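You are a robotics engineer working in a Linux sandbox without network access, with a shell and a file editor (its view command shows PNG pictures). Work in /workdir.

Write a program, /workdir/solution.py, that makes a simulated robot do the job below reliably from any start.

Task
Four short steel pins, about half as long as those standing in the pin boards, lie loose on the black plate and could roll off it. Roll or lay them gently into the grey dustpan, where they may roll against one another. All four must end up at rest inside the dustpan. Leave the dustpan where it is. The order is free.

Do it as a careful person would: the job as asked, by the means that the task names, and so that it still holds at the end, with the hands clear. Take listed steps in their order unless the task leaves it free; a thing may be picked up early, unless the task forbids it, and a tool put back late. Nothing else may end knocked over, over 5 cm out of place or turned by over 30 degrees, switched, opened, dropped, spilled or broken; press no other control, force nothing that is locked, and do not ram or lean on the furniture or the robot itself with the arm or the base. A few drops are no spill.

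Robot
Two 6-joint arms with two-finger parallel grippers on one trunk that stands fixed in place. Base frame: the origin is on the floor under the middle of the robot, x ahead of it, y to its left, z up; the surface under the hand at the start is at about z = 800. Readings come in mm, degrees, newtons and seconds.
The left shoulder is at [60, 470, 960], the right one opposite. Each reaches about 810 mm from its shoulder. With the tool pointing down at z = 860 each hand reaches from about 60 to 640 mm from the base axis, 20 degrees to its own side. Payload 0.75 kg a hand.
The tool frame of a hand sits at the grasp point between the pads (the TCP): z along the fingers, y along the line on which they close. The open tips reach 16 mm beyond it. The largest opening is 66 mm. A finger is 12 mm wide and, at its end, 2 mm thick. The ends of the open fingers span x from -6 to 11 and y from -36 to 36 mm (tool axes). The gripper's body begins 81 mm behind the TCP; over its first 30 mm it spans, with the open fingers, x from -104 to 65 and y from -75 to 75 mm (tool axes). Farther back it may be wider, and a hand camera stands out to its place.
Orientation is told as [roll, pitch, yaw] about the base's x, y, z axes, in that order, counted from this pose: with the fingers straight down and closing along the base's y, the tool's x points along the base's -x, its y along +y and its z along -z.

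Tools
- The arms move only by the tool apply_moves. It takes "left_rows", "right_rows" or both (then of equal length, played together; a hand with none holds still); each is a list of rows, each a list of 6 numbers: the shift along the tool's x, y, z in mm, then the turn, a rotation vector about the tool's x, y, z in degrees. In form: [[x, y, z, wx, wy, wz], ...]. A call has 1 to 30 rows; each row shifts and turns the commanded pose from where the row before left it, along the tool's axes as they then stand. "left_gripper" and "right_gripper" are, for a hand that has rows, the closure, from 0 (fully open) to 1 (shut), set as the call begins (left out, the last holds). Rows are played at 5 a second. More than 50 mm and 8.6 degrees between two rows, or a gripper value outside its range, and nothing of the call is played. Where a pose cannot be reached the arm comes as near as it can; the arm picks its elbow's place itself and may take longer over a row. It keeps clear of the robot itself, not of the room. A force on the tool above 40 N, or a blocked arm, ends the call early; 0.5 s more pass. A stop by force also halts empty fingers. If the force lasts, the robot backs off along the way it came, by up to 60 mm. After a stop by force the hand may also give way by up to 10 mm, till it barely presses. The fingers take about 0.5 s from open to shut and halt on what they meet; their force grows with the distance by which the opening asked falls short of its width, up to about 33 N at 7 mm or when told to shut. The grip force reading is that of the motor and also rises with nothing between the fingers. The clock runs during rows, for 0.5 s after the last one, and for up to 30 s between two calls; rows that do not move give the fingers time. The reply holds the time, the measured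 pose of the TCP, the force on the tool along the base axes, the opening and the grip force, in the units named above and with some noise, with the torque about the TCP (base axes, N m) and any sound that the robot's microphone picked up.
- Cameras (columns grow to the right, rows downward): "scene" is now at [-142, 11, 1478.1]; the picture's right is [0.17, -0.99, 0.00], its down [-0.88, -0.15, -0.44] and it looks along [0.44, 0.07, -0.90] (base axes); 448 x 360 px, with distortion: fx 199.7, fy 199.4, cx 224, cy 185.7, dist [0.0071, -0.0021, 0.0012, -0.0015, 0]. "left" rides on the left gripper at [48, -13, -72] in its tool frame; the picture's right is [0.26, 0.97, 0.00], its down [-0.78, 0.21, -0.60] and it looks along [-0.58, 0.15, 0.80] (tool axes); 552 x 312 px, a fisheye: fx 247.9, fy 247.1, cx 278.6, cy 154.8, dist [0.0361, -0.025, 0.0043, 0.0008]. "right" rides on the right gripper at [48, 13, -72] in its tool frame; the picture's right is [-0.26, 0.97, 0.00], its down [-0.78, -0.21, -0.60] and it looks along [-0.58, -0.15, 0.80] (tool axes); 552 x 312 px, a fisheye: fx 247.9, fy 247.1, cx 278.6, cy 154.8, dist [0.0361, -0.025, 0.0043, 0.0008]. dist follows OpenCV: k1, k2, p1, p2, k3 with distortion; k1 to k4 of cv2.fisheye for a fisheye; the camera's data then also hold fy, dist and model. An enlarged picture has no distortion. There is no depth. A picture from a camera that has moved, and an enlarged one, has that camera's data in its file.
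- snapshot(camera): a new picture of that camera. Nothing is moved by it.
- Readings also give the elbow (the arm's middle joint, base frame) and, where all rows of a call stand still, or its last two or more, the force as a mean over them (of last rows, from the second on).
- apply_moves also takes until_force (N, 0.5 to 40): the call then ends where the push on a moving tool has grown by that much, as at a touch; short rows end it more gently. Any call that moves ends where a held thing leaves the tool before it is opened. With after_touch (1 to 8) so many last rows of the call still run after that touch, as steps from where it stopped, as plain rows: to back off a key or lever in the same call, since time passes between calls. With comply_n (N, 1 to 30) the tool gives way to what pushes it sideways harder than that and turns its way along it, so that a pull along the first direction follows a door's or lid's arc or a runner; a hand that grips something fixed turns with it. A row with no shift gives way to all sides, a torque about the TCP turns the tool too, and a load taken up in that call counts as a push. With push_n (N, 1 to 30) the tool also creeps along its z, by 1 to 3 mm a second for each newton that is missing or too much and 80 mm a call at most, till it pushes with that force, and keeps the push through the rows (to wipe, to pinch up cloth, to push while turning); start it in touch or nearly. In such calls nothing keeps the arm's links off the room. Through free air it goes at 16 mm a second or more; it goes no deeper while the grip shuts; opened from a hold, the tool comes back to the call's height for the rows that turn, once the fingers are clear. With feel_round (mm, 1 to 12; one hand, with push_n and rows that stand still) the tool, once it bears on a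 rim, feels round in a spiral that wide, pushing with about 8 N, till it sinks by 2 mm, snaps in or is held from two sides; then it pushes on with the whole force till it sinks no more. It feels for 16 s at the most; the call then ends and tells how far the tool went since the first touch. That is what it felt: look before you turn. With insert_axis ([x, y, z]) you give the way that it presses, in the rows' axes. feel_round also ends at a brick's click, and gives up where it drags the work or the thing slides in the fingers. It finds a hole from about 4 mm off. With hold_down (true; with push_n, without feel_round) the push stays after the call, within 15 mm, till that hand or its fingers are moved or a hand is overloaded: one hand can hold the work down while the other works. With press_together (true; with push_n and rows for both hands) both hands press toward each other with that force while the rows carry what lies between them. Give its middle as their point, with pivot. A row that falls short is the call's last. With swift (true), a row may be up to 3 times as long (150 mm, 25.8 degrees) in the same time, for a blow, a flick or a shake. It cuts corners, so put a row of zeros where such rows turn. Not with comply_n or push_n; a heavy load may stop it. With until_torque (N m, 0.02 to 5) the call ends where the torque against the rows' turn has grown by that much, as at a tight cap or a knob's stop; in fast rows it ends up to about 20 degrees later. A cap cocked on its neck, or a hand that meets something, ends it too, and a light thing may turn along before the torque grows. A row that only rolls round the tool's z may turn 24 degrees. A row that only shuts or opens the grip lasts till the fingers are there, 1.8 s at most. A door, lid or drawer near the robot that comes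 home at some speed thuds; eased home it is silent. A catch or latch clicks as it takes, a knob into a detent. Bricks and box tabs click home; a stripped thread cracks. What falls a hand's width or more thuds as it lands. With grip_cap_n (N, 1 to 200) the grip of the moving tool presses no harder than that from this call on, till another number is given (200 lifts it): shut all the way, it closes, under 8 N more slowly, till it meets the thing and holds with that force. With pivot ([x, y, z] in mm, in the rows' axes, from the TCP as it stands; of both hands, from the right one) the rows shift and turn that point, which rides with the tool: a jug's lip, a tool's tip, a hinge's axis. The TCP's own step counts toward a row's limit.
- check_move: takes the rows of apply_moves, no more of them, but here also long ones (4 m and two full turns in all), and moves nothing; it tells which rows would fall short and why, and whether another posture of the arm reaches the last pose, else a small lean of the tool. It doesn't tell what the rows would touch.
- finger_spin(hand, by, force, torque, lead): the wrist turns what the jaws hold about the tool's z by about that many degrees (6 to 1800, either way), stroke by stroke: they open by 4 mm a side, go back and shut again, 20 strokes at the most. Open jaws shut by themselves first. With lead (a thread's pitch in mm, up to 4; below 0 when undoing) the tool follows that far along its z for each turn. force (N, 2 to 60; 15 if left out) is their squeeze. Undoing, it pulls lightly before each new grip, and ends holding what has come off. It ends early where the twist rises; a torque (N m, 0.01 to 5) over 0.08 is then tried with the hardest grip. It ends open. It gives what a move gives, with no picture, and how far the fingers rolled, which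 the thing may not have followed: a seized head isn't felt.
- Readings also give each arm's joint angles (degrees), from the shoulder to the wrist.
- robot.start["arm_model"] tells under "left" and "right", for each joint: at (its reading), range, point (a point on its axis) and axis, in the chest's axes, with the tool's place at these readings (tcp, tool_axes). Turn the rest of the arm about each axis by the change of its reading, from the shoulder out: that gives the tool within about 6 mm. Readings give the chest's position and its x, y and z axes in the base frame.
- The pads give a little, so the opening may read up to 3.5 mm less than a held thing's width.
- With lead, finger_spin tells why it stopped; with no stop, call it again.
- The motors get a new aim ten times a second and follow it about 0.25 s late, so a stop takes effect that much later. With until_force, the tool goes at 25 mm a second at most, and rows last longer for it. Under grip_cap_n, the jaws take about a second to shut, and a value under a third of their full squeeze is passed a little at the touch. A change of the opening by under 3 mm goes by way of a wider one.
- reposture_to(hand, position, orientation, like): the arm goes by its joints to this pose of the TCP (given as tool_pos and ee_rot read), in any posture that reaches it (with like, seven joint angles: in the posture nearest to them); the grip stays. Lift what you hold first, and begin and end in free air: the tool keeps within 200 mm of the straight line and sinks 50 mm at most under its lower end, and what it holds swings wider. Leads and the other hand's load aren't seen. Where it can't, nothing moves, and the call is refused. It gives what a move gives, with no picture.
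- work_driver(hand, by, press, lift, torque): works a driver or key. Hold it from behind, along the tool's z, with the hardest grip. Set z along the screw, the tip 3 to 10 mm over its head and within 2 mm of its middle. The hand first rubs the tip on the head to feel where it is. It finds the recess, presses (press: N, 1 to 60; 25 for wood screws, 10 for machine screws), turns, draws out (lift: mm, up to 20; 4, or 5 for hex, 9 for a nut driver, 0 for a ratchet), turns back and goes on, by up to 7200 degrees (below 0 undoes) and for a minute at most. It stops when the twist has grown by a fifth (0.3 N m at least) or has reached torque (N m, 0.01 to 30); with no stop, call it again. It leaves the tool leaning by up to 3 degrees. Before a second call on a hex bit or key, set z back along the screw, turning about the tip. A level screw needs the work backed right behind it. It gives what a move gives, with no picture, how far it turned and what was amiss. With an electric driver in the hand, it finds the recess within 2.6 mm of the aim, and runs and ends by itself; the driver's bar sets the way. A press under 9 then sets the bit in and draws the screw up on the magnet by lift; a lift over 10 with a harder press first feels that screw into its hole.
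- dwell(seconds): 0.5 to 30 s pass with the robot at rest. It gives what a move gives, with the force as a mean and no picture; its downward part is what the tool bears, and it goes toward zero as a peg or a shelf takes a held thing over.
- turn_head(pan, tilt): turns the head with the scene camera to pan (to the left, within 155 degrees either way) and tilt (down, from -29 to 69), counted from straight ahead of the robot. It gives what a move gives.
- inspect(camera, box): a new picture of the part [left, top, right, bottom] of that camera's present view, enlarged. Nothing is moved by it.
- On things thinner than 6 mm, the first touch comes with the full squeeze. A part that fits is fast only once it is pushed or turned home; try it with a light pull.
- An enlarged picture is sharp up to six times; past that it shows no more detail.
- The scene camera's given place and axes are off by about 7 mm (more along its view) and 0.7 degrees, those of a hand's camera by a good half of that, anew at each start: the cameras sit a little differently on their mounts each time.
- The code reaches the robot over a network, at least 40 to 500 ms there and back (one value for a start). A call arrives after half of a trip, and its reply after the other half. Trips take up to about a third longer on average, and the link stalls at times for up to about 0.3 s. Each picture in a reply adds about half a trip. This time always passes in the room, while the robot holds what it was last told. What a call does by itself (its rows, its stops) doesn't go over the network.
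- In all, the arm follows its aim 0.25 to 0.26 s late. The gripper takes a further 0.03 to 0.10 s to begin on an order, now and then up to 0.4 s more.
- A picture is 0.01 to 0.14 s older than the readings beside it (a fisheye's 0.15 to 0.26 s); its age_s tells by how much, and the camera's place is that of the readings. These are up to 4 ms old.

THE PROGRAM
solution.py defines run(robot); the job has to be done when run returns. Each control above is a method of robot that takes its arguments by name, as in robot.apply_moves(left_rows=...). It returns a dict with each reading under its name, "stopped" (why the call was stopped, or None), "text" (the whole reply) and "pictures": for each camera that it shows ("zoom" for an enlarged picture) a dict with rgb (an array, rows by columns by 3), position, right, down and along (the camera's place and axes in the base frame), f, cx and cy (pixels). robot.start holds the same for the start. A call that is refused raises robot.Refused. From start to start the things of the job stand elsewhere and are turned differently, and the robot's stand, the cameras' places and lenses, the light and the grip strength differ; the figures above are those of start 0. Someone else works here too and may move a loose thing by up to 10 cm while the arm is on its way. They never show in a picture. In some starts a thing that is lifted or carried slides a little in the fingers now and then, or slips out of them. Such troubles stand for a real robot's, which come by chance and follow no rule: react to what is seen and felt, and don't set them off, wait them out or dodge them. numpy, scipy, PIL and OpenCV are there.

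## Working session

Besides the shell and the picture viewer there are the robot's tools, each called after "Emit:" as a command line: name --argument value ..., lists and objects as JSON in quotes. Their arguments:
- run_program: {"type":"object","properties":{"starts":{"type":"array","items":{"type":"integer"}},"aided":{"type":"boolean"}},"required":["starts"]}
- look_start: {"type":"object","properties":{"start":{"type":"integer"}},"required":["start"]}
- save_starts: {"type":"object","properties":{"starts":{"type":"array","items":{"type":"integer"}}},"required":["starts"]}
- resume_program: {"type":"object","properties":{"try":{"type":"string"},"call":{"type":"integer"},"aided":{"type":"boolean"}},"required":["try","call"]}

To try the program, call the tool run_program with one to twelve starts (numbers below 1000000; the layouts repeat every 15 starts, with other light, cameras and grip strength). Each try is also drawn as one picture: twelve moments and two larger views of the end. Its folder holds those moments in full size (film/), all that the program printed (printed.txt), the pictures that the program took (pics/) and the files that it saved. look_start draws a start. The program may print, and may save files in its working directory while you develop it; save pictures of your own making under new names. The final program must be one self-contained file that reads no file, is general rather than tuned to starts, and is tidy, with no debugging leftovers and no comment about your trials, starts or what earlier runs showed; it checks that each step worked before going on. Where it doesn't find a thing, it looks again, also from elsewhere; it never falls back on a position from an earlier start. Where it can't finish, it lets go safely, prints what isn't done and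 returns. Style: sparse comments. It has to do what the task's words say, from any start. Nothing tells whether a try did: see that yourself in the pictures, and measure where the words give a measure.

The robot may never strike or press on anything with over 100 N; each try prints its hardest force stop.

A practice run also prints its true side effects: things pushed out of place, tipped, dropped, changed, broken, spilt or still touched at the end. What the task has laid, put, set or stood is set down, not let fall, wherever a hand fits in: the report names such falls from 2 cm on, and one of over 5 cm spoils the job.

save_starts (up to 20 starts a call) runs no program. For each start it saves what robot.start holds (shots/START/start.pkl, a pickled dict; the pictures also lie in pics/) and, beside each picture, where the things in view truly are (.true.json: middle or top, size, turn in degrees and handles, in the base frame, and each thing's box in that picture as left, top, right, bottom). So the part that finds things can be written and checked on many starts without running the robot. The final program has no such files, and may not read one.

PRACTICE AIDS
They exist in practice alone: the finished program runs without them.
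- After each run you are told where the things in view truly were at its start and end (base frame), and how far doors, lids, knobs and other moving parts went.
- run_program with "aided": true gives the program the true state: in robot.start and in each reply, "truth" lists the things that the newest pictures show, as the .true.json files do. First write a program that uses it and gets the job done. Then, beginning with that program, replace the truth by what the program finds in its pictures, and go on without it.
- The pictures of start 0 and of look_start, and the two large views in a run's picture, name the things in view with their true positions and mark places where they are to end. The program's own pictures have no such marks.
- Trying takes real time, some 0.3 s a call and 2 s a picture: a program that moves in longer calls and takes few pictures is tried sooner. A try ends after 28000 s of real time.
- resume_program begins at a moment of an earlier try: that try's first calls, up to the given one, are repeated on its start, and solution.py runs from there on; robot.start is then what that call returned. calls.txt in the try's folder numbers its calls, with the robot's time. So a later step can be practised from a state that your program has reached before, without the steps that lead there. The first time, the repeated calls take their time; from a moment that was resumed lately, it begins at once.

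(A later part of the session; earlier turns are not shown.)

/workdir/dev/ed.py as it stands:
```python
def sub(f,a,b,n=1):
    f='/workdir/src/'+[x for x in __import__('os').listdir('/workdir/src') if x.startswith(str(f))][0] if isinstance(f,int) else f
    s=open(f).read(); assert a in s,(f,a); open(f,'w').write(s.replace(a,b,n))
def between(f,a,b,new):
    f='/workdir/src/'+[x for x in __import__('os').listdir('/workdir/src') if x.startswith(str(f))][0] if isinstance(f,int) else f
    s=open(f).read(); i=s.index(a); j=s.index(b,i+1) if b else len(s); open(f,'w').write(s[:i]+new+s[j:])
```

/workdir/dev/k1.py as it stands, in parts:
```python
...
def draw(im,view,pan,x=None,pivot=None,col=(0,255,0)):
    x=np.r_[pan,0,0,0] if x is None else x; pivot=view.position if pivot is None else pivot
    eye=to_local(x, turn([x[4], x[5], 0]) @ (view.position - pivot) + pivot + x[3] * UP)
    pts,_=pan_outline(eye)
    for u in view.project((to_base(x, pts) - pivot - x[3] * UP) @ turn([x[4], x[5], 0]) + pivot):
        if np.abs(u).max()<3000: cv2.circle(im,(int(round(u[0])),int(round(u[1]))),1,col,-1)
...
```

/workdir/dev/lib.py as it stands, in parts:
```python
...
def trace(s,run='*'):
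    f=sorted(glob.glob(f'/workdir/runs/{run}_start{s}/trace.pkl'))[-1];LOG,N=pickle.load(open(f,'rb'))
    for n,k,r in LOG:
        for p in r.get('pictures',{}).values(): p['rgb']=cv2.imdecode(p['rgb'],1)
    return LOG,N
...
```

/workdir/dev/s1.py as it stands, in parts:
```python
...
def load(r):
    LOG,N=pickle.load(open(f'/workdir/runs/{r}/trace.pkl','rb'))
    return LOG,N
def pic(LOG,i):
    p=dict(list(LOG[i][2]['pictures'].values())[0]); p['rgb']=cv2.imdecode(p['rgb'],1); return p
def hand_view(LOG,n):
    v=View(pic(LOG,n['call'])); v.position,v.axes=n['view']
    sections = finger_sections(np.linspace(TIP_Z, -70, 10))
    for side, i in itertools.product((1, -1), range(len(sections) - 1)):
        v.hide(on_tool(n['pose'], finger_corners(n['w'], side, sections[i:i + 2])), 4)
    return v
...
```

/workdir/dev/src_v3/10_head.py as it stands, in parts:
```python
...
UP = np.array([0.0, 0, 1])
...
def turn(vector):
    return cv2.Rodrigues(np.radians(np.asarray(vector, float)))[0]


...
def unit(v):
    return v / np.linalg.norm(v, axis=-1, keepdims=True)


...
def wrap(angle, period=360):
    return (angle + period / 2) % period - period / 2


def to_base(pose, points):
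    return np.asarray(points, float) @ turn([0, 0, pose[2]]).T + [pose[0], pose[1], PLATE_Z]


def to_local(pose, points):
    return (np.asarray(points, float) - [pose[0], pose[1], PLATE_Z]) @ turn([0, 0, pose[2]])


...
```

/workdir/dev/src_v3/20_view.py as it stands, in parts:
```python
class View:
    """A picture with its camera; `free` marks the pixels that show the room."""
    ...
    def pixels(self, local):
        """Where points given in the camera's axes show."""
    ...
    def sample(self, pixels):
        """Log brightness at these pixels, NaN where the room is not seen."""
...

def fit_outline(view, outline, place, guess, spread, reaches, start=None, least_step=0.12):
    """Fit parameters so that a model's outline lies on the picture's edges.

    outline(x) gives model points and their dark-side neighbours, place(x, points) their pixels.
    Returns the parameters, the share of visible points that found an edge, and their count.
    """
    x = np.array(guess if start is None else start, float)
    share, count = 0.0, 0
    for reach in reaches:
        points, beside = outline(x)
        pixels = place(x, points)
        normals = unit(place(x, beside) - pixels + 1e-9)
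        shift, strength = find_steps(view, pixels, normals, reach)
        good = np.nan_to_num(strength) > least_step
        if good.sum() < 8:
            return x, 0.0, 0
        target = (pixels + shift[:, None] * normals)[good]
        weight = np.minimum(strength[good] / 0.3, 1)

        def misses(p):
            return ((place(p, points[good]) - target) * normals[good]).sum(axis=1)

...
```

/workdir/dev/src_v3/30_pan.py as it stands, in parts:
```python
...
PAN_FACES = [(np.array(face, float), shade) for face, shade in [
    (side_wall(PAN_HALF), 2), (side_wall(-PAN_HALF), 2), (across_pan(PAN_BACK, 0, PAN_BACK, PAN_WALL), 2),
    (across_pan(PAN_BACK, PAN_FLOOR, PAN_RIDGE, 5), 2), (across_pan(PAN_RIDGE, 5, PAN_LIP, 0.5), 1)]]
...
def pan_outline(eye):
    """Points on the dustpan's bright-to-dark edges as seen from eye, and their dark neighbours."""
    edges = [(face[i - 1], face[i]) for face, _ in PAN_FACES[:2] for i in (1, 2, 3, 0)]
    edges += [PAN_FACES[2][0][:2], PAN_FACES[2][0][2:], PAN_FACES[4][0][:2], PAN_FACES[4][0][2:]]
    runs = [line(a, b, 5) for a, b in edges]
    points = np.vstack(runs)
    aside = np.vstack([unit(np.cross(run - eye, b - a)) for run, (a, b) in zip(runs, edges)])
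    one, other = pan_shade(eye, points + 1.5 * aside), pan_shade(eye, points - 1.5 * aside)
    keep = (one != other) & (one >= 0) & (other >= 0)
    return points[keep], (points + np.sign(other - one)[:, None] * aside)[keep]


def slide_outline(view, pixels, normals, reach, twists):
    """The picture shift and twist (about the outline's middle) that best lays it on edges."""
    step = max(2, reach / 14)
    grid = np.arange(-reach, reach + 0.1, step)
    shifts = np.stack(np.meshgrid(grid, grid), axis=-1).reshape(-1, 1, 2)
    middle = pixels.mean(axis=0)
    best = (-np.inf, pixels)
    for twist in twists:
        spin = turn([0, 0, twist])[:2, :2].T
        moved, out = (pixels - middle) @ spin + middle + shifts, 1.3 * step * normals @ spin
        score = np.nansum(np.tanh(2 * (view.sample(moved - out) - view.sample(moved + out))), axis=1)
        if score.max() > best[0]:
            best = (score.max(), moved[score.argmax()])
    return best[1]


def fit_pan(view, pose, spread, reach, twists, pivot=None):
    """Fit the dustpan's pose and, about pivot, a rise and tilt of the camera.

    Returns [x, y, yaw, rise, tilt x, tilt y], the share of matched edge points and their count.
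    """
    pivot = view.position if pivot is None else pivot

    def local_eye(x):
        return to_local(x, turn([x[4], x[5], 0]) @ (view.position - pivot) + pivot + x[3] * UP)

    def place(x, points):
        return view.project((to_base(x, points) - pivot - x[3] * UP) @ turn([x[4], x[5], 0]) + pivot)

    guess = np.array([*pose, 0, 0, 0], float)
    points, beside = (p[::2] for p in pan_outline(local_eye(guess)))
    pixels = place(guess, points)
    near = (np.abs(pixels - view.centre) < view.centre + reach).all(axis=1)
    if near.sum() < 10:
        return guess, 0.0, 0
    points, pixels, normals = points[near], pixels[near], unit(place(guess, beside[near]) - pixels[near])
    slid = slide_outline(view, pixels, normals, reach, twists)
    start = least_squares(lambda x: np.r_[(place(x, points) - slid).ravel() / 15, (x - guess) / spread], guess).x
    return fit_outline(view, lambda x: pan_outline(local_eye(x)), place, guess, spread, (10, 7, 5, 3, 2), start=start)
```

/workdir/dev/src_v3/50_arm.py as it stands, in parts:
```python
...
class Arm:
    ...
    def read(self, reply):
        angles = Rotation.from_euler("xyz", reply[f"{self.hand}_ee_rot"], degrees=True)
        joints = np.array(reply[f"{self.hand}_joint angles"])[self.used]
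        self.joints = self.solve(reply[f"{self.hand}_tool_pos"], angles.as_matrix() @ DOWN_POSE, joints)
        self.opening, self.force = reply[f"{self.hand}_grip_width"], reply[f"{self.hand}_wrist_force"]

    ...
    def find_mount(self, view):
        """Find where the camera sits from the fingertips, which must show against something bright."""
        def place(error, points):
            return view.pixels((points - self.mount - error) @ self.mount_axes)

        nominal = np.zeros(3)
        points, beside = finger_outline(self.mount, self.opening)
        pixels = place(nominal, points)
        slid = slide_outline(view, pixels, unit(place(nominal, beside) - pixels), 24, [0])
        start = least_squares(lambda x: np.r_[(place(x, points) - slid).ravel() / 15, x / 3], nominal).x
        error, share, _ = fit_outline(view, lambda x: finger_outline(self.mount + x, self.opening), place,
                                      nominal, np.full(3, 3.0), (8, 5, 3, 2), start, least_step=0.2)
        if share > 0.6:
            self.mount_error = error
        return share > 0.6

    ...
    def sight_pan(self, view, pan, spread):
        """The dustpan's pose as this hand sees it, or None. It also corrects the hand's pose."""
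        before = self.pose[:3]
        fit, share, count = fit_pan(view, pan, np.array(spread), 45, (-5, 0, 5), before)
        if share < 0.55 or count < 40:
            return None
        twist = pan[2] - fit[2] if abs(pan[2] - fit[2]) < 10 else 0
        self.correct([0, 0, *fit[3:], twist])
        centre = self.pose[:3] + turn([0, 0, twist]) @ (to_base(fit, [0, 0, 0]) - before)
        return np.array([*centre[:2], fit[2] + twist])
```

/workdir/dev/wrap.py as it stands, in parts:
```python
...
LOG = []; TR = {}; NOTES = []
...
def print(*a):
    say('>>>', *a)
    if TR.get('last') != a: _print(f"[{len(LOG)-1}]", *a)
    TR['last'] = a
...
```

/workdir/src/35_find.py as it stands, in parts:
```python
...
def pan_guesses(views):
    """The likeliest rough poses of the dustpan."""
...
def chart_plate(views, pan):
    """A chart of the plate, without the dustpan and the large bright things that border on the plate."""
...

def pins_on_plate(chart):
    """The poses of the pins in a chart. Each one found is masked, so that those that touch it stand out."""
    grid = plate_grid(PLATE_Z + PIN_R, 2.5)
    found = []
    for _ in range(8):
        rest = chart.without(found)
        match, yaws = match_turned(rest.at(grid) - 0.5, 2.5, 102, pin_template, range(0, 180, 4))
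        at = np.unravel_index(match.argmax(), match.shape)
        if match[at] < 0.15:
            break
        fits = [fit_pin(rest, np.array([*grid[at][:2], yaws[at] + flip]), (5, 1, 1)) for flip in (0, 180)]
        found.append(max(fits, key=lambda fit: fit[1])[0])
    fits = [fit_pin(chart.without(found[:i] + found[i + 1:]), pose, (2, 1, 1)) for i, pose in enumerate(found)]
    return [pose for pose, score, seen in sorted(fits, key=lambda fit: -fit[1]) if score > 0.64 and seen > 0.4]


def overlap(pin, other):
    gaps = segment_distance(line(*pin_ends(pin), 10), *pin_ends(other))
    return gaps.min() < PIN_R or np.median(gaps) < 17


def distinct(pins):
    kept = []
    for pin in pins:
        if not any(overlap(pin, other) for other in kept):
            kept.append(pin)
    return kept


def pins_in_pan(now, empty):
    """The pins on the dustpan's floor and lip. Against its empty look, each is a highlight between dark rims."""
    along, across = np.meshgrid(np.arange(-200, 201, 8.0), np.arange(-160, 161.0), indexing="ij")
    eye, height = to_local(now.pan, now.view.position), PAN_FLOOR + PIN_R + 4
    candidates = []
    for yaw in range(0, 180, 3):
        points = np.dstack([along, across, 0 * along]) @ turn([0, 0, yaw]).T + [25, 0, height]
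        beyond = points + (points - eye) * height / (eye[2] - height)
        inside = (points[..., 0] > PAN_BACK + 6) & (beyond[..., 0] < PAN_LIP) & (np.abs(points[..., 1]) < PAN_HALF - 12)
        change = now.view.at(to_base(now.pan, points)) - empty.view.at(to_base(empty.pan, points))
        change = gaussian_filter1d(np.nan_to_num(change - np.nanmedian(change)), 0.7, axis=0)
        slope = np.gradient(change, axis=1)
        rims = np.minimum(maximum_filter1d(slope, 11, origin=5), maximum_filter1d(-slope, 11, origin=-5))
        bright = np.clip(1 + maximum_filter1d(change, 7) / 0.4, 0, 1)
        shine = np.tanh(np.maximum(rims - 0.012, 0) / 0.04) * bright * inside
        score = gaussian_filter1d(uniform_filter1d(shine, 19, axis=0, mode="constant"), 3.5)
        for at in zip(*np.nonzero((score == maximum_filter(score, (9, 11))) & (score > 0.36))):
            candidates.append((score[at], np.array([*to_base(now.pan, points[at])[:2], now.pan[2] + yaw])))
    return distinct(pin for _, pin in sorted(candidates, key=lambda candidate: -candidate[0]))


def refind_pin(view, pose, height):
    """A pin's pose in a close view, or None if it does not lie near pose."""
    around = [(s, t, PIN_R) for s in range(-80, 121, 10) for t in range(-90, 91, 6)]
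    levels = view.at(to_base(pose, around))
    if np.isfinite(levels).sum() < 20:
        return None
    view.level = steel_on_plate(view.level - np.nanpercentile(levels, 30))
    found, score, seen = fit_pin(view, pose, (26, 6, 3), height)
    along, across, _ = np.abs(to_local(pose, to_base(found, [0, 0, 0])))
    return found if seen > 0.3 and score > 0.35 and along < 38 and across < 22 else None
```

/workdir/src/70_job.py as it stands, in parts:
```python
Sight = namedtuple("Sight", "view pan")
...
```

```bash
cd /workdir; cat > dev/k3.py <<'EOF'
exec(open('/workdir/dev/s1.py').read().split("if __name__")[0])
from multiprocessing import Pool
import copy,time
class U(pickle.Unpickler):
    def find_class(s,m,n): return View if n=='View' else super().find_class(m,n)
C=U(open('/tmp/calib.pkl','rb')).load()
def f(a):
    i,k=a; c=C[i]; rng=np.random.default_rng(i*10+k); v=copy.copy(c['view']); far=c['far']
    s=0 if k==0 else 1
    pan=c['pan']+s*rng.normal(0,[7,7,0.5] if far else [4,4,0.3]); T=turn(s*rng.normal(0,1.5 if far else 0.6,3)); v.axes=T@v.axes; v.position=T@(v.position-c['piv'])+c['piv']
    t=time.process_time()
    x,share,count=fit_pan(v,pan,np.array((15,15,5,6,4,4) if far else (12,12,2,5,1.5,1.5)),45,(-5,0,5),c['piv'])
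    cen=c['piv']+turn([0,0,pan[2]-x[2]])@(to_base(x,[0,0,0])-c['piv'])
    return i,k,far,share,count,np.linalg.norm(cen[:2]-c['true'][:2]),time.process_time()-t
R=np.array(Pool(2).map(f,[(i,k) for i in range(len(C)) for k in range(5)]))
for far in (1,0):
    S=R[R[:,2]==far]; print('far' if far else 'close',len(S),'time',S[:,6].mean().round(2),S[:,6].max().round(2))
    for lo,hi in ((0,.55),(.55,.7),(.7,.8),(.8,.85),(.85,1.1)):
        Q=S[(S[:,3]>=lo)&(S[:,3]<hi)]; print(f'  share {lo}-{hi}: n {len(Q)} bad {(Q[:,5]>16).sum()} maxerr {Q[:,5].max(initial=0):.0f}',sorted({C[int(i)]['r'][9:]+C[int(i)]['h'][0] for i in Q[:,0]}) if hi<=.8 else '')
EOF
python3 dev/k3.py
cat > /tmp/e.py <<'EOF'
exec(open('/workdir/dev/ed.py').read())
between(30, 'def slide_outline', 'def fit_pan', '''def slide_outline(view, pixels, normals, reach, twists):
    """The outline shifted and twisted in the picture so that it lies on edges, the best way first."""
    step = max(2, reach / 14)
    grid = np.arange(-reach, reach + 0.1, step)
    shifts = np.stack(np.meshgrid(grid, grid), axis=-1).reshape(-1, 1, 2)
    middle = pixels.mean(axis=0)
    spins = np.array([turn([0, 0, -twist])[None, :2, :2] for twist in twists])
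    moved, out = (pixels - middle) @ spins + middle + shifts, 1.3 * step * normals @ spins
    scores = np.nansum(np.tanh(2 * (view.sample(moved - out) - view.sample(moved + out))), axis=-1)
    for _ in range(6):
        twist, shift = np.unravel_index(scores.argmax(), scores.shape)
        scores[:, np.linalg.norm(shifts - shifts[shift], axis=(1, 2)) < 5 * step] = -np.inf
        yield moved[twist, shift]


''')
between(30, '    slid = slide_outline(view, pixels, normals, reach, twists)', None, '''    fits = []
    for slid in slide_outline(view, pixels, normals, reach, twists):
        start = least_squares(lambda x: np.r_[(place(x, points) - slid).ravel() / 15, (x - guess) / spread], guess).x
        fits.append(fit_outline(view, lambda x: pan_outline(local_eye(x)), place, guess, spread, (10, 7, 5, 3, 2), start))
        if fits[-1][1] > 0.85:
            break
    return max(fits, key=lambda fit: fit[1])


''')
sub(50, 'slid = slide_outline(view, pixels, unit(place(nominal, beside) - pixels), 24, [0])', 'slid = next(slide_outline(view, pixels, unit(place(nominal, beside) - pixels), 24, [0]))')
EOF
python3 /tmp/e.py; python3 dev/k3.py
```

```text
far 370 time 0.05 0.07
  share 0-0.55: n 3 bad 3 maxerr 45 ['107r', '136l', '145r']
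  share 0.55-0.7: n 17 bad 14 maxerr 50 ['0l', '11r', '121l', '128l', '136l', '13l', '145r', '146r', '17r', '4r']
  share 0.7-0.8: n 10 bad 6 maxerr 38 ['106r', '120r', '127l', '135l', '136l', '13l', '14r']
  share 0.8-0.85: n 5 bad 3 maxerr 19 
  share 0.85-1.1: n 335 bad 4 maxerr 22 
close 340 time 0.04 0.05
  share 0-0.55: n 6 bad 2 maxerr 17 ['121l', '136l', '4r']
  share 0.55-0.7: n 10 bad 3 maxerr 53 ['121l', '136l', '4r']
  share 0.7-0.8: n 5 bad 0 maxerr 7 ['13r']
  share 0.8-0.85: n 10 bad 0 maxerr 5 
  share 0.85-1.1: n 309 bad 0 maxerr 14 
far 370 time 0.05 0.18
  share 0-0.55: n 0 bad 0 maxerr 0 []
  share 0.55-0.7: n 3 bad 2 maxerr 31 ['13l']
  share 0.7-0.8: n 6 bad 4 maxerr 36 ['106r', '120r', '128l', '13l']
  share 0.8-0.85: n 6 bad 2 maxerr 19 
  share 0.85-1.1: n 355 bad 6 maxerr 22 
close 340 time 0.05 0.18
  share 0-0.55: n 1 bad 1 maxerr 54 ['136l']
  share 0.55-0.7: n 14 bad 5 maxerr 53 ['121l', '136l', '4r']
  share 0.7-0.8: n 5 bad 0 maxerr 7 ['13r']
  share 0.8-0.85: n 10 bad 0 maxerr 5 
  share 0.85-1.1: n 310 bad 0 maxerr 14 
```

```bash
cd /workdir; cat > dev/k4.py <<'EOF'
exec(open('/workdir/dev/k1.py').read().split("if __name__=='__main__':\n    LOG,N=load(sys.argv[1]); rb")[0])
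class U(pickle.Unpickler):
    def find_class(s,m,n): return View if n=='View' else super().find_class(m,n)
C=U(open('/tmp/calib.pkl','rb')).load(); ims=[]
for name in sys.argv[1:]:
    c=[c for c in C if c['r'][9:]+c['h'][0]+'cf'[int(c['far'])]==name][0]; v=c['view']
    x,share,count=fit_pan(v,c['pan'],np.array((15,15,5,6,4,4) if c['far'] else (12,12,2,5,1.5,1.5)),45,(-5,0,5),c['piv']); print(name,x,share,count)
    im=np.ascontiguousarray(c['rgb'][...,::-1]); draw(im,v,c['pan'],col=(0,0,255)); draw(im,v,c['pan'],x,c['piv']); ims.append(im)
cv2.imwrite('/tmp/k1.png',np.vstack([np.hstack(ims[i:i+2]) for i in range(0,len(ims)-1,2)]))
EOF
python3 dev/k4.py 13lf 13rc 4rc 106rf
```

```text
13lf [351.  -88.5 165.5  -9.1   7.4  12.6] 0.6962962962962963 94
13rc [ 351.7 -104.1  169.7    0.1    0.7   -0.1] 0.7956989247311828 74
4rc [ 363.   141.2 -181.    -0.8    0.2    0.1] 0.6736842105263158 64
106rf [419.7  -2.4 164.9  -5.4  -2.3   1. ] 0.918918918918919 136
```

View /tmp/k1.png

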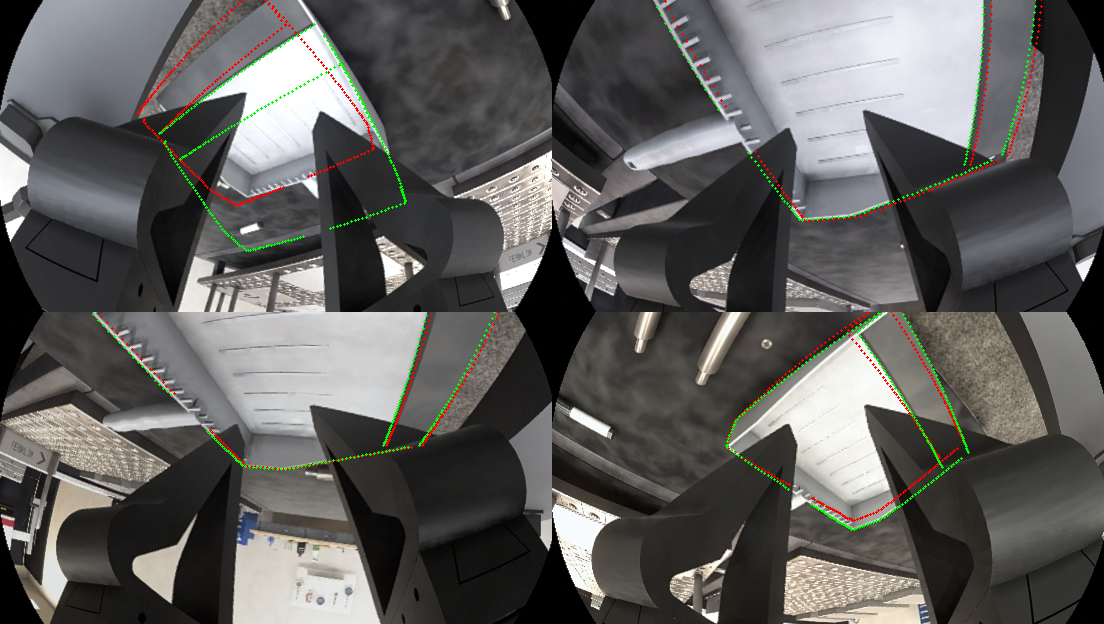

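```bash
cd /workdir; cp src/30_pan.py /tmp/30_a.py; cat > /tmp/e.py <<'EOF'
exec(open('/workdir/dev/ed.py').read())
sub(30, "keep = (one != other) & (one >= 0) & (other >= 0)", "keep = ((one == 2) != (other == 2)) & (one >= 0) & (other >= 0)")
EOF
python3 /tmp/e.py; echo nolip; python3 dev/k3.py; sed -i 's/least_step=0.12/least_step=0.25/' src/20_view.py; echo nolip .25;  python3 dev/k3.py; sed -i 's/least_step=0.25/least_step=0.12/' src/20_view.py; sed -i 's/np.tanh(2 \* (view.sample/np.tanh(1 * (view.sample/' src/30_pan.py; echo tanh1; python3 dev/k3.py
```

```text
nolip
far 370 time 0.05 0.17
  share 0-0.55: n 0 bad 0 maxerr 0 []
  share 0.55-0.7: n 0 bad 0 maxerr 0 []
  share 0.7-0.8: n 6 bad 2 maxerr 36 ['105l', '120r', '145r']
  share 0.8-0.85: n 7 bad 1 maxerr 18 
  share 0.85-1.1: n 357 bad 6 maxerr 33 
close 340 time 0.04 0.15
  share 0-0.55: n 1 bad 1 maxerr 20 ['136l']
  share 0.55-0.7: n 5 bad 0 maxerr 15 ['121l']
  share 0.7-0.8: n 4 bad 4 maxerr 21 ['136l']
  share 0.8-0.85: n 0 bad 0 maxerr 0 
  share 0.85-1.1: n 330 bad 0 maxerr 15 
nolip .25
far 370 time 0.05 0.18
  share 0-0.55: n 0 bad 0 maxerr 0 []
  share 0.55-0.7: n 0 bad 0 maxerr 0 []
  share 0.7-0.8: n 4 bad 0 maxerr 15 ['105l', '13l']
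  share 0.8-0.85: n 5 bad 0 maxerr 12 
  share 0.85-1.1: n 361 bad 5 maxerr 26 
close 340 time 0.04 0.15
  share 0-0.55: n 1 bad 1 maxerr 20 ['136l']
  share 0.55-0.7: n 7 bad 2 maxerr 22 ['121l', '136l']
  share 0.7-0.8: n 2 bad 2 maxerr 19 ['136l']
  share 0.8-0.85: n 0 bad 0 maxerr 0 
  share 0.85-1.1: n 330 bad 0 maxerr 15 
tanh1
far 370 time 0.05 0.17
  share 0-0.55: n 0 bad 0 maxerr 0 []
  share 0.55-0.7: n 0 bad 0 maxerr 0 []
  share 0.7-0.8: n 5 bad 2 maxerr 36 ['105l', '120r', '145r']
  share 0.8-0.85: n 6 bad 1 maxerr 18 
  share 0.85-1.1: n 359 bad 4 maxerr 35 
close 340 time 0.04 0.15
  share 0-0.55: n 0 bad 0 maxerr 0 []
  share 0.55-0.7: n 6 bad 1 maxerr 20 ['121l', '136l']
  share 0.7-0.8: n 4 bad 4 maxerr 21 ['136l']
  share 0.8-0.85: n 0 bad 0 maxerr 0 
  share 0.85-1.1: n 330 bad 0 maxerr 15 
```

```bash
cd /workdir; sed -i 's/np.tanh(1 \* (view.sample/np.tanh(2 * (view.sample/' src/30_pan.py; cat > /tmp/e.py <<'EOF'
exec(open('/workdir/dev/ed.py').read())
sub(20, ", start=None, least_step=0.12):", ", start):")
sub(20, "x = np.array(guess if start is None else start, float)", "x = np.array(start, float)")
sub(20, "> least_step", "> 0.22")
sub(50, "start, least_step=0.2)", "start)")
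sub(50, "if share < 0.55 or count < 40:", "if share < 0.8 or count < 35:")
sub(30, "PAN_FACES[4][0][:2], PAN_FACES[4][0][2:]]", "PAN_FACES[3][0][2:]]")
EOF
python3 /tmp/e.py; python3 dev/k2.py; python3 dev/k3.py
cat > dev/k5.py <<'EOF'
exec(open('/workdir/dev/s1.py').read().split("if __name__")[0])
import glob
from multiprocessing import Pool
def surveys(r):
    LOG,N=load(r); empty=None; out=[]
    for n in N:
        if n['kind']!='survey': continue
        ks=[i for i in range(n['call']+1) if LOG[i][0]=='inspect']
        k=ks[-1]; wide=[i for i in ks if LOG[i][1]['box'][2]-LOG[i][1]['box'][0]>150][-2:]
        views=[View(pic(LOG,i)) for i in wide]; close=View(pic(LOG,k))
        T=[t for i in (*wide,k) for t in LOG[i][2]['truth']]
        P=[t for t in T if t['name']=='dustpan' and 'top' in t][0]; true=np.array([*P['top'][:2],P['yaw']])
        pins=list({tuple(t['centre']):t for t in T if t['name'].startswith('short')}.values())
        guess=next(pan_guesses(views))
        fit,share,count=fit_pan(close, guess, np.array([30, 30, 10, 8, 0.5, 0.5]), 25, range(-6, 7, 3))
        for view in (*views, close):
            view.position += fit[3] * UP; view.axes = turn([*fit[4:], 0]) @ view.axes
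        old=n['pan']-(0 if n['shift'] is None else n['shift'])
        out.append(dict(r=r,call=n['call'],fit=fit,share=share,count=count,old=old,true=true,close=close,pins=pins))
        if len(out)>9: break
    for o in out: o['close'].level=o['close'].level.astype(np.float16)
    return out
if __name__=='__main__':
    runs=[f.split('/')[3] for f in sorted(glob.glob('/workdir/runs/0[12]*/trace.pkl')) if f.split('/')[3][:3] in('014','015','016','018','019','020')]
    S=sum(Pool(2).map(surveys,runs),[]); pickle.dump(S,open('/tmp/surveys.pkl','wb'))
    print(len(S),'share',np.percentile([s['share'] for s in S],[0,1,5,50])*100,'count',np.percentile([s['count'] for s in S],[0,1,5,50]))
    for key in ('fit','old'):
        E=np.array([s[key][:3]-s['true'] for s in S]); E[:,2]=wrap(E[:,2]); print(key,E.mean(0),E.std(0),np.abs(E).max(0))
EOF
time python3 dev/k5.py
```

```text
far 74 share [79.2 83.8 87.8 90.3 91.7 93.5] count [ 64.   82.6 109.5]
 err [ 3.9  8.9 12.8 13.8] tilt [1.1 1.3 1.2]
close 68 share [ 91.   91.3  93.4  95.1  97.8 100. ] count [49.  52.4 63. ]
 err [4.3 6.6 7.5 8.1] tilt [0.9 0.3 0.3]
head err [ 9.6 15.3 22.9]
far 370 time 0.05 0.17
  share 0-0.55: n 0 bad 0 maxerr 0 []
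  share 0.55-0.7: n 1 bad 1 maxerr 20 ['136l']
  share 0.7-0.8: n 5 bad 0 maxerr 15 ['105l', '13l']
  share 0.8-0.85: n 7 bad 1 maxerr 18 
  share 0.85-1.1: n 357 bad 5 maxerr 26 
close 340 time 0.04 0.06
  share 0-0.55: n 0 bad 0 maxerr 0 []
  share 0.55-0.7: n 0 bad 0 maxerr 0 []
  share 0.7-0.8: n 0 bad 0 maxerr 0 []
  share 0.8-0.85: n 0 bad 0 maxerr 0 
  share 0.85-1.1: n 340 bad 0 maxerr 10 
301 share [90.5 91.1 92.1 96.3] count [168. 168. 173. 187.]
fit [-2.7 -2.7 -0.1] [8.2 6.6 0.5] [23.2 15.1  1. ]
old [-3.2 -2.5 -0.1] [7.6 6.4 0.5] [22.6 14.7  1. ]
real	1m2.261s
user	1m56.247s
sys	0m0.884s
```

```bash
cd /workdir; sed -i 's/if share < 0.8 or count < 35:/if share < 0.75 or count < 35:/' src/50_arm.py; cat > dev/k6.py <<'EOF'
exec(open('/workdir/dev/s1.py').read().split("if __name__")[0])
from multiprocessing import Pool
import inspect
class U(pickle.Unpickler):
    def find_class(s,m,n): return View if n=='View' else super().find_class(m,n)
S=U(open('/tmp/surveys.pkl','rb')).load()
src=open('/workdir/src/35_find.py').read(); src=src[src.index('def pins_in_pan'):src.index('def refind_pin')]
src=src.replace('def pins_in_pan','def scored').replace('    return distinct(','    keep = distinct(')+"    return [(s,p) for s,p in sorted(candidates,key=lambda c:-c[0]) if any(p is k for k in keep)]\n"
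exec(src)
for s in S: s['close'].level=s['close'].level.astype(np.float32)
def f(i):
    s=S[i]; e=[x for x in S if x['r']==s['r']][0]
    got=scored(Sight(s['close'],s['fit'][:3]),Sight(e['close'],e['fit'][:3]))
    got=[(sc,np.r_[to_local(s['fit'],to_base(p,[0,0,0]))[:2],wrap(p[2]-s['fit'][2]-90,180)]) for sc,p in got]
    tr=[np.r_[to_local(s['true'],t['centre']),wrap(t['yaw']-s['true'][2],180)] for t in s['pins']]
    tr=[t for t in tr if -82<t[0]<150 and abs(t[1])<125]
    return got,tr
R=Pool(2).map(f,range(len(S))); T=[]
for s,(got,tr) in zip(S,R):
    used=set()
    for sc,g in got:
        d=[(abs(g[0]-t[0]-(g[1]-t[1])*-np.tan(np.radians(np.clip(t[3],-45,45)))) if abs(t[3])<45 else abs(g[1]-t[1]))+abs(wrap(g[2]-t[3],180))/2 if j not in used else 99 for j,t in enumerate(tr)]
        if d and min(d)<14: used.add(int(np.argmin(d))); T.append(sc)
        else: print('false',s['r'][2:],s['call'],round(sc,2),g,'true',[(round(t[0]),round(t[3])) for t in tr],'others',[(round(x,2),round(y[0])) for x,y in got])
    for j,t in enumerate(tr):
        if j not in used and not (t[0]<-55 and abs(s['true'][2])<40): print('  miss',s['r'][2:],s['call'],t)
print(len(T),np.percentile(T,[0,1,3,10,50])*100)
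EOF
python3 dev/k6.py | cut -c1-220
```

```text
false 4_start4 130 0.39 [-31.1  19.   -3. ] true [(16, 0), (-66, -3), (-15, -5)] others [(np.float32(0.96), -63), (np.float32(0.96), 17), (np.float32(0.87), -13), (np.float32(0.39), -31)]
false 4_start4 146 0.39 [-31.1  19.   -3. ] true [(16, 0), (-66, -3), (-15, -5)] others [(np.float32(0.96), -63), (np.float32(0.96), 17), (np.float32(0.87), -13), (np.float32(0.39), -31)]
false 4_start4 162 0.4 [-31.1  19.   -3. ] true [(16, 0), (-66, -3), (-15, -5)] others [(np.float32(0.96), -63), (np.float32(0.96), 17), (np.float32(0.87), -13), (np.float32(0.4), -31)]
false 4_start4 178 0.39 [-31.1  19.   -3. ] true [(16, 0), (-66, -3), (-15, -5)] others [(np.float32(0.96), -62), (np.float32(0.96), 17), (np.float32(0.87), -13), (np.float32(0.39), -31)]
false 5_start7 205 0.38 [11. 16.  0.] true [(-68, -1), (-9, -2), (-38, -4), (37, -1)] others [(np.float32(0.77), -66), (np.float32(0.71), -37), (np.float32(0.67), -8), (np.float32(0.63), 38), (np.float32(0.38), 11)]
  miss 6_start17 136 [-48.    0.8  14.    0. ]
  miss 6_start17 165 [-48.    0.8  14.    0. ]
  miss 6_start17 196 [-50.    0.9  14.    0. ]
false 8_start106 116 0.39 [-34.   8.  -0.] true [(-68, 0), (-16, -1)] others [(np.float32(0.97), -66), (np.float32(0.82), -16), (np.float32(0.39), -34)]
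false 9_start125 106 0.64 [ 75.7  43.4 -66. ] true [(-56, 0), (118, -65), (-19, 1)] others [(np.float32(0.89), -56), (np.float32(0.8), -19), (np.float32(0.64), 76)]
  miss 9_start125 106 [118.5  61.   16.  -65. ]
  miss 9_start127 128 [145.9  25.7  11.   -2. ]
false 0_start136 152 0.42 [-34.  -8.   0.] true [(-19, 0), (-69, 0)] others [(np.float32(0.97), -65), (np.float32(0.9), -17), (np.float32(0.42), -34)]
  miss 0_start137 40 [133.6  30.7  15.   74. ]
  miss 0_start137 63 [133.6  30.7  15.   74. ]
  miss 0_start137 84 [133.6  30.7  15.   74. ]
  miss 0_start137 112 [133.6  30.7  15.   74. ]
  miss 0_start137 146 [133.6  30.7  15.   74. ]
  miss 0_start137 170 [133.6  30.7  15.   74. ]
  miss 0_start137 205 [133.6  30.7  15.   74. ]
  miss 0_start137 239 [-50.9   3.9  14.   -1. ]
  miss 0_start137 239 [133.6  30.7  15.   74. ]
false 0_start138 139 0.48 [-31.9 -99.1   3. ] true [(9, 0), (43, 1)] others [(np.float32(0.67), 9), (np.float32(0.64), 44), (np.float32(0.48), -32)]
false 0_start138 145 0.48 [-31.9 -99.1   3. ] true [(9, 0), (43, 1)] others [(np.float32(0.67), 10), (np.float32(0.64), 44), (np.float32(0.48), -32)]
false 0_start138 169 0.48 [-31.9 -99.1   3. ] true [(9, 0), (43, 1)] others [(np.float32(0.67), 9), (np.float32(0.64), 44), (np.float32(0.48), -32)]
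false 0_start138 200 0.48 [-31.9 -99.1   3. ] true [(9, 0), (43, 1)] others [(np.float32(0.68), 9), (np.float32(0.65), 44), (np.float32(0.48), -32)]
false 0_start140 65 0.92 [ -0.3  11.4 -84. ] true [(-6, -76)] others [(np.float32(0.92), 0)]
  miss 0_start140 65 [ -5.6  -0.9  35.  -76. ]
false 0_start140 68 0.92 [ -0.3  11.4 -84. ] true [(-6, -76)] others [(np.float32(0.92), 0)]
  miss 0_start140 68 [ -5.6  -0.9  35.  -76. ]
false 0_start140 71 0.92 [ -0.3  11.4 -84. ] true [(-6, -76)] others [(np.float32(0.92), 0)]
  miss 0_start140 71 [ -5.6  -0.9  35.  -76. ]
  miss 0_start145 43 [-51.7 -58.4  37.  -36. ]
false 0_start145 67 0.38 [-71.4 -53.1   3. ] true [(-39, -26), (-61, -29)] others [(np.float32(0.38), -71)]
  miss 0_start145 67 [-38.6 -41.4  35.  -26. ]
  miss 0_start145 67 [-61.5 -52.7  36.  -29. ]
false 0_start145 108 0.38 [-71.4 -53.1   3. ] true [(-39, -26), (-13, 0), (-61, -29)] others [(np.float32(0.77), -12), (np.float32(0.38), -71)]
  miss 0_start145 108 [-38.6 -41.4  35.  -26. ]
  miss 0_start145 108 [-61.5 -52.7  36.  -29. ]
false 0_start145 150 0.4 [-71. -40.   0.] true [(-39, -26), (-15, -1), (-61, -28), (18, -1)] others [(np.float32(0.77), -14), (np.float32(0.76), 19), (np.float32(0.4), -71)]
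  miss 0_start145 150 [-38.9 -40.4  34.  -26. ]
  miss 0_start145 150 [-61.3 -49.5  36.  -28. ]
false 0_start145 187 0.4 [-71. -40.   0.] true [(-39, -26), (-15, -1), (-61, -28), (18, -1)] others [(np.float32(0.77), -14), (np.float32(0.76), 19), (np.float32(0.4), -71)]
  miss 0_start145 187 [-38.9 -40.4  34.  -26. ]
  miss 0_start145 187 [-61.3 -49.5  36.  -28. ]
false 0_start145 223 0.4 [-71. -40.   0.] true [(-39, -26), (-15, -1), (-61, -28), (18, -1)] others [(np.float32(0.77), -14), (np.float32(0.76), 19), (np.float32(0.4), -71)]
  miss 0_start145 223 [-38.9 -40.4  34.  -26. ]
  miss 0_start145 223 [-61.3 -49.5  36.  -28. ]
false 0_start145 256 0.39 [-71. -40.   0.] true [(-39, -26), (-15, -1), (-61, -28), (18, -1)] others [(np.float32(0.77), -14), (np.float32(0.76), 19), (np.float32(0.39), -71)]
  miss 0_start145 256 [-38.9 -40.4  34.  -26. ]
  miss 0_start145 256 [-61.3 -49.5  36.  -28. ]
false 0_start145 291 0.4 [-71. -40.   0.] true [(-39, -26), (-15, -1), (-61, -28), (18, -1)] others [(np.float32(0.77), -14), (np.float32(0.76), 19), (np.float32(0.4), -71)]
  miss 0_start145 291 [-38.9 -40.4  34.  -26. ]
  miss 0_start145 291 [-61.3 -49.5  36.  -28. ]
430 [39.9 62.8 64.4 68.4 82. ]
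```

```bash
cd /workdir; sed -i 's/(score > 0.36)/(score > 0.5)/' src/35_find.py; python3 dev/p1.py '018*' | grep '<<<'
cat > dev/s2.py <<'EOF'
exec(open('/workdir/dev/s1.py').read().split("if __name__")[0])
import glob
from multiprocessing import Pool
src=open('/workdir/src/35_find.py').read(); src=src[src.index('def pins_on_plate'):src.index('def overlap')]
exec(src.replace('def pins_on_plate','def scored').replace('return [pose for pose,','return [(pose,score,seen) for pose,').replace('score > 0.64','score > 0.55'))
def f(r):
    LOG,N=load(r); out=[]; k=0
    for i,n in enumerate(N):
        if n['kind']=='look' and n['pose'][2]>1000 and n['w']>60:
            k+=1
            if k>14: break
            sv=[m for m in N[:i] if m['kind']=='survey'][-1]
            tr=[t for c in range(sv['call']-12,n['call']+1) for t in LOG[c][2].get('truth',[]) if t['name'].startswith('short')][-12:]
            for p,sc,seen in scored(chart_plate([hand_view(LOG,n)],sv['pan'])):
                if p[0]>sv.get('near',0): out.append((r[2:],n['call'],p,round(sc,2),round(seen,2),any(np.linalg.norm(p[:2]-t['centre'][:2])<25 for t in tr)))
    return out
if __name__=='__main__':
    for o in sum(Pool(2).map(f,sys.argv[1:]),[]):
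        if o[5] or o[2][0]>245: print(*o)
EOF
python3 dev/s2.py 017_start0 017_start4 020_start145 020_start137 020_start135
```

```text
105 l true [0] got [] <<<
105 l true [-31, 3] got [(-30, 0)] <<<
105 r true [-31, 3] got [(5, 0)] <<<
105 l true [-65, -21, 14] got [(-64, -6), (15, 0)] <<<
105 r true [-65, -21, 14] got [(-18, -9), (15, 0)] <<<
105 l true [-65, -21, 14] got [(-64, -6), (15, 0)] <<<
105 r true [-65, -21, 14] got [(-18, -9), (16, 0)] <<<
105 r true [-65, -22, 2, 35] got [(-21, -6)] <<<
106 r true [-29] got [] <<<
106 r true [-68, -16] got [(-68, 0)] <<<
106 l true [-68, -35, 6] got [(-67, 0), (-34, 0)] <<<
106 r true [-68, -35, 6] got [(-68, 0)] <<<
106 l true [-68, -35, -9, 24] got [(-67, 0), (-34, 0), (-8, 0)] <<<
106 r true [-68, -35, -9, 24] got [(-68, 0), (-12, -6), (27, 3)] <<<
107 r true [-15] got [] <<<
107 r true [-65, 4] got [] <<<
107 r true [-65, 4] got [] <<<
107 r true [-65, -35, 12] got [(-63, -3), (13, 0)] <<<
107 r true [-65, -35, 12] got [(-65, -3), (13, 0)] <<<
107 r true [-65, -36, -12, 47] got [(-65, -3), (48, 3)] <<<
113 r true [-33, 6] got [(9, 0)] <<<
113 r true [-33, 0, 31] got [(5, -6)] <<<
113 r true [-33, 0, 31] got [(5, -6)] <<<
113 r true [-33, 0, 31] got [(5, -6)] <<<
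113 l true [-34, -11, 11, 50] got [(-34, -3), (-9, 0), (13, 0), (52, 0), (71, 0)] <<<
113 r true [-34, -11, 11, 50] got [(-8, -3), (54, 0)] <<<
117 r true [-48, -2] got [(-4, 3)] <<<
117 l true [-68, -22, 14] got [(-66, 0), (-18, 12)] <<<
117 r true [-68, -22, 14] got [(15, 0)] <<<
117 l true [-68, -23, 3, 40] got [(-66, -3), (-19, 12)] <<<
117 r true [-68, -23, 3, 40] got [(3, 3), (41, -3)] <<<
119 l true [1] got [] <<<
119 l true [-33, 28] got [] <<<
119 r true [-33, 28] got [(-31, 0), (31, 0), (76, 0)] <<<
119 l true [-37, 0, 28] got [(0, -3)] <<<
119 r true [-37, 0, 28] got [(30, 0)] <<<
119 l true [-37, -15, 8, 49] got [(-13, -3), (50, -3)] <<<
119 r true [-37, -15, 8, 49] got [(9, -3), (72, 0)] <<<
7_start0 22 [300.5 336.1  -0.2] 0.8 1.0 True
7_start0 22 [300.5 256.8   0. ] 0.69 0.57 True
7_start0 56 [300.5 336.1  -0.2] 0.79 1.0 True
7_start0 92 [314.3  63.6 197.2] 0.72 0.59 True
7_start0 144 [ 296.5 -327.5   -0.2] 0.86 0.95 True
7_start4 22 [295.  380.8  -0.2] 0.83 1.0 True
7_start4 22 [295.  301.1  -0.2] 0.69 0.76 True
7_start4 55 [295.  380.4  -0.5] 0.83 1.0 True
7_start4 95 [ 296.5 -266.8    0.8] 0.79 0.55 True
0_start145 156 [ 648.4 -440.6  270.8] 0.68 0.67 False
0_start145 193 [ 644.9 -438.1  270. ] 0.71 0.65 False
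0_start145 229 [ 640.4 -437.6  268.5] 0.74 0.61 False
0_start145 262 [ 640.  -437.7  268. ] 0.73 0.62 False
0_start145 262 [316.5 434.  270. ] 0.63 0.42 False
0_start137 245 [ 608.  -243.3  206.5] 0.67 0.49 False
0_start137 264 [ 607.8 -243.8  206. ] 0.67 0.51 False
0_start137 281 [ 606.9 -244.3  205.8] 0.67 0.51 False
0_start137 298 [ 607.4 -242.4  206.2] 0.66 0.48 False
0_start135 131 [667.3  92.7 303.2] 0.74 0.56 True
0_start135 131 [ 670.4 -186.7  236.2] 0.6 0.69 False
0_start135 176 [ 672.5 -188.2  235.8] 0.59 0.7 False
0_start135 178 [ 661.4 -244.6   75.2] 0.77 0.79 True
0_start135 226 [658.2 135.7  90.5] 0.58 0.45 False
0_start135 228 [596.8 -45.8 264.8] 0.55 0.44 False
0_start135 230 [531.4  30.7 175.8] 0.65 0.47 False
0_start135 251 [659.  134.2  91.5] 0.56 0.45 False
0_start135 255 [530.9  31.3 176. ] 0.64 0.47 False
```

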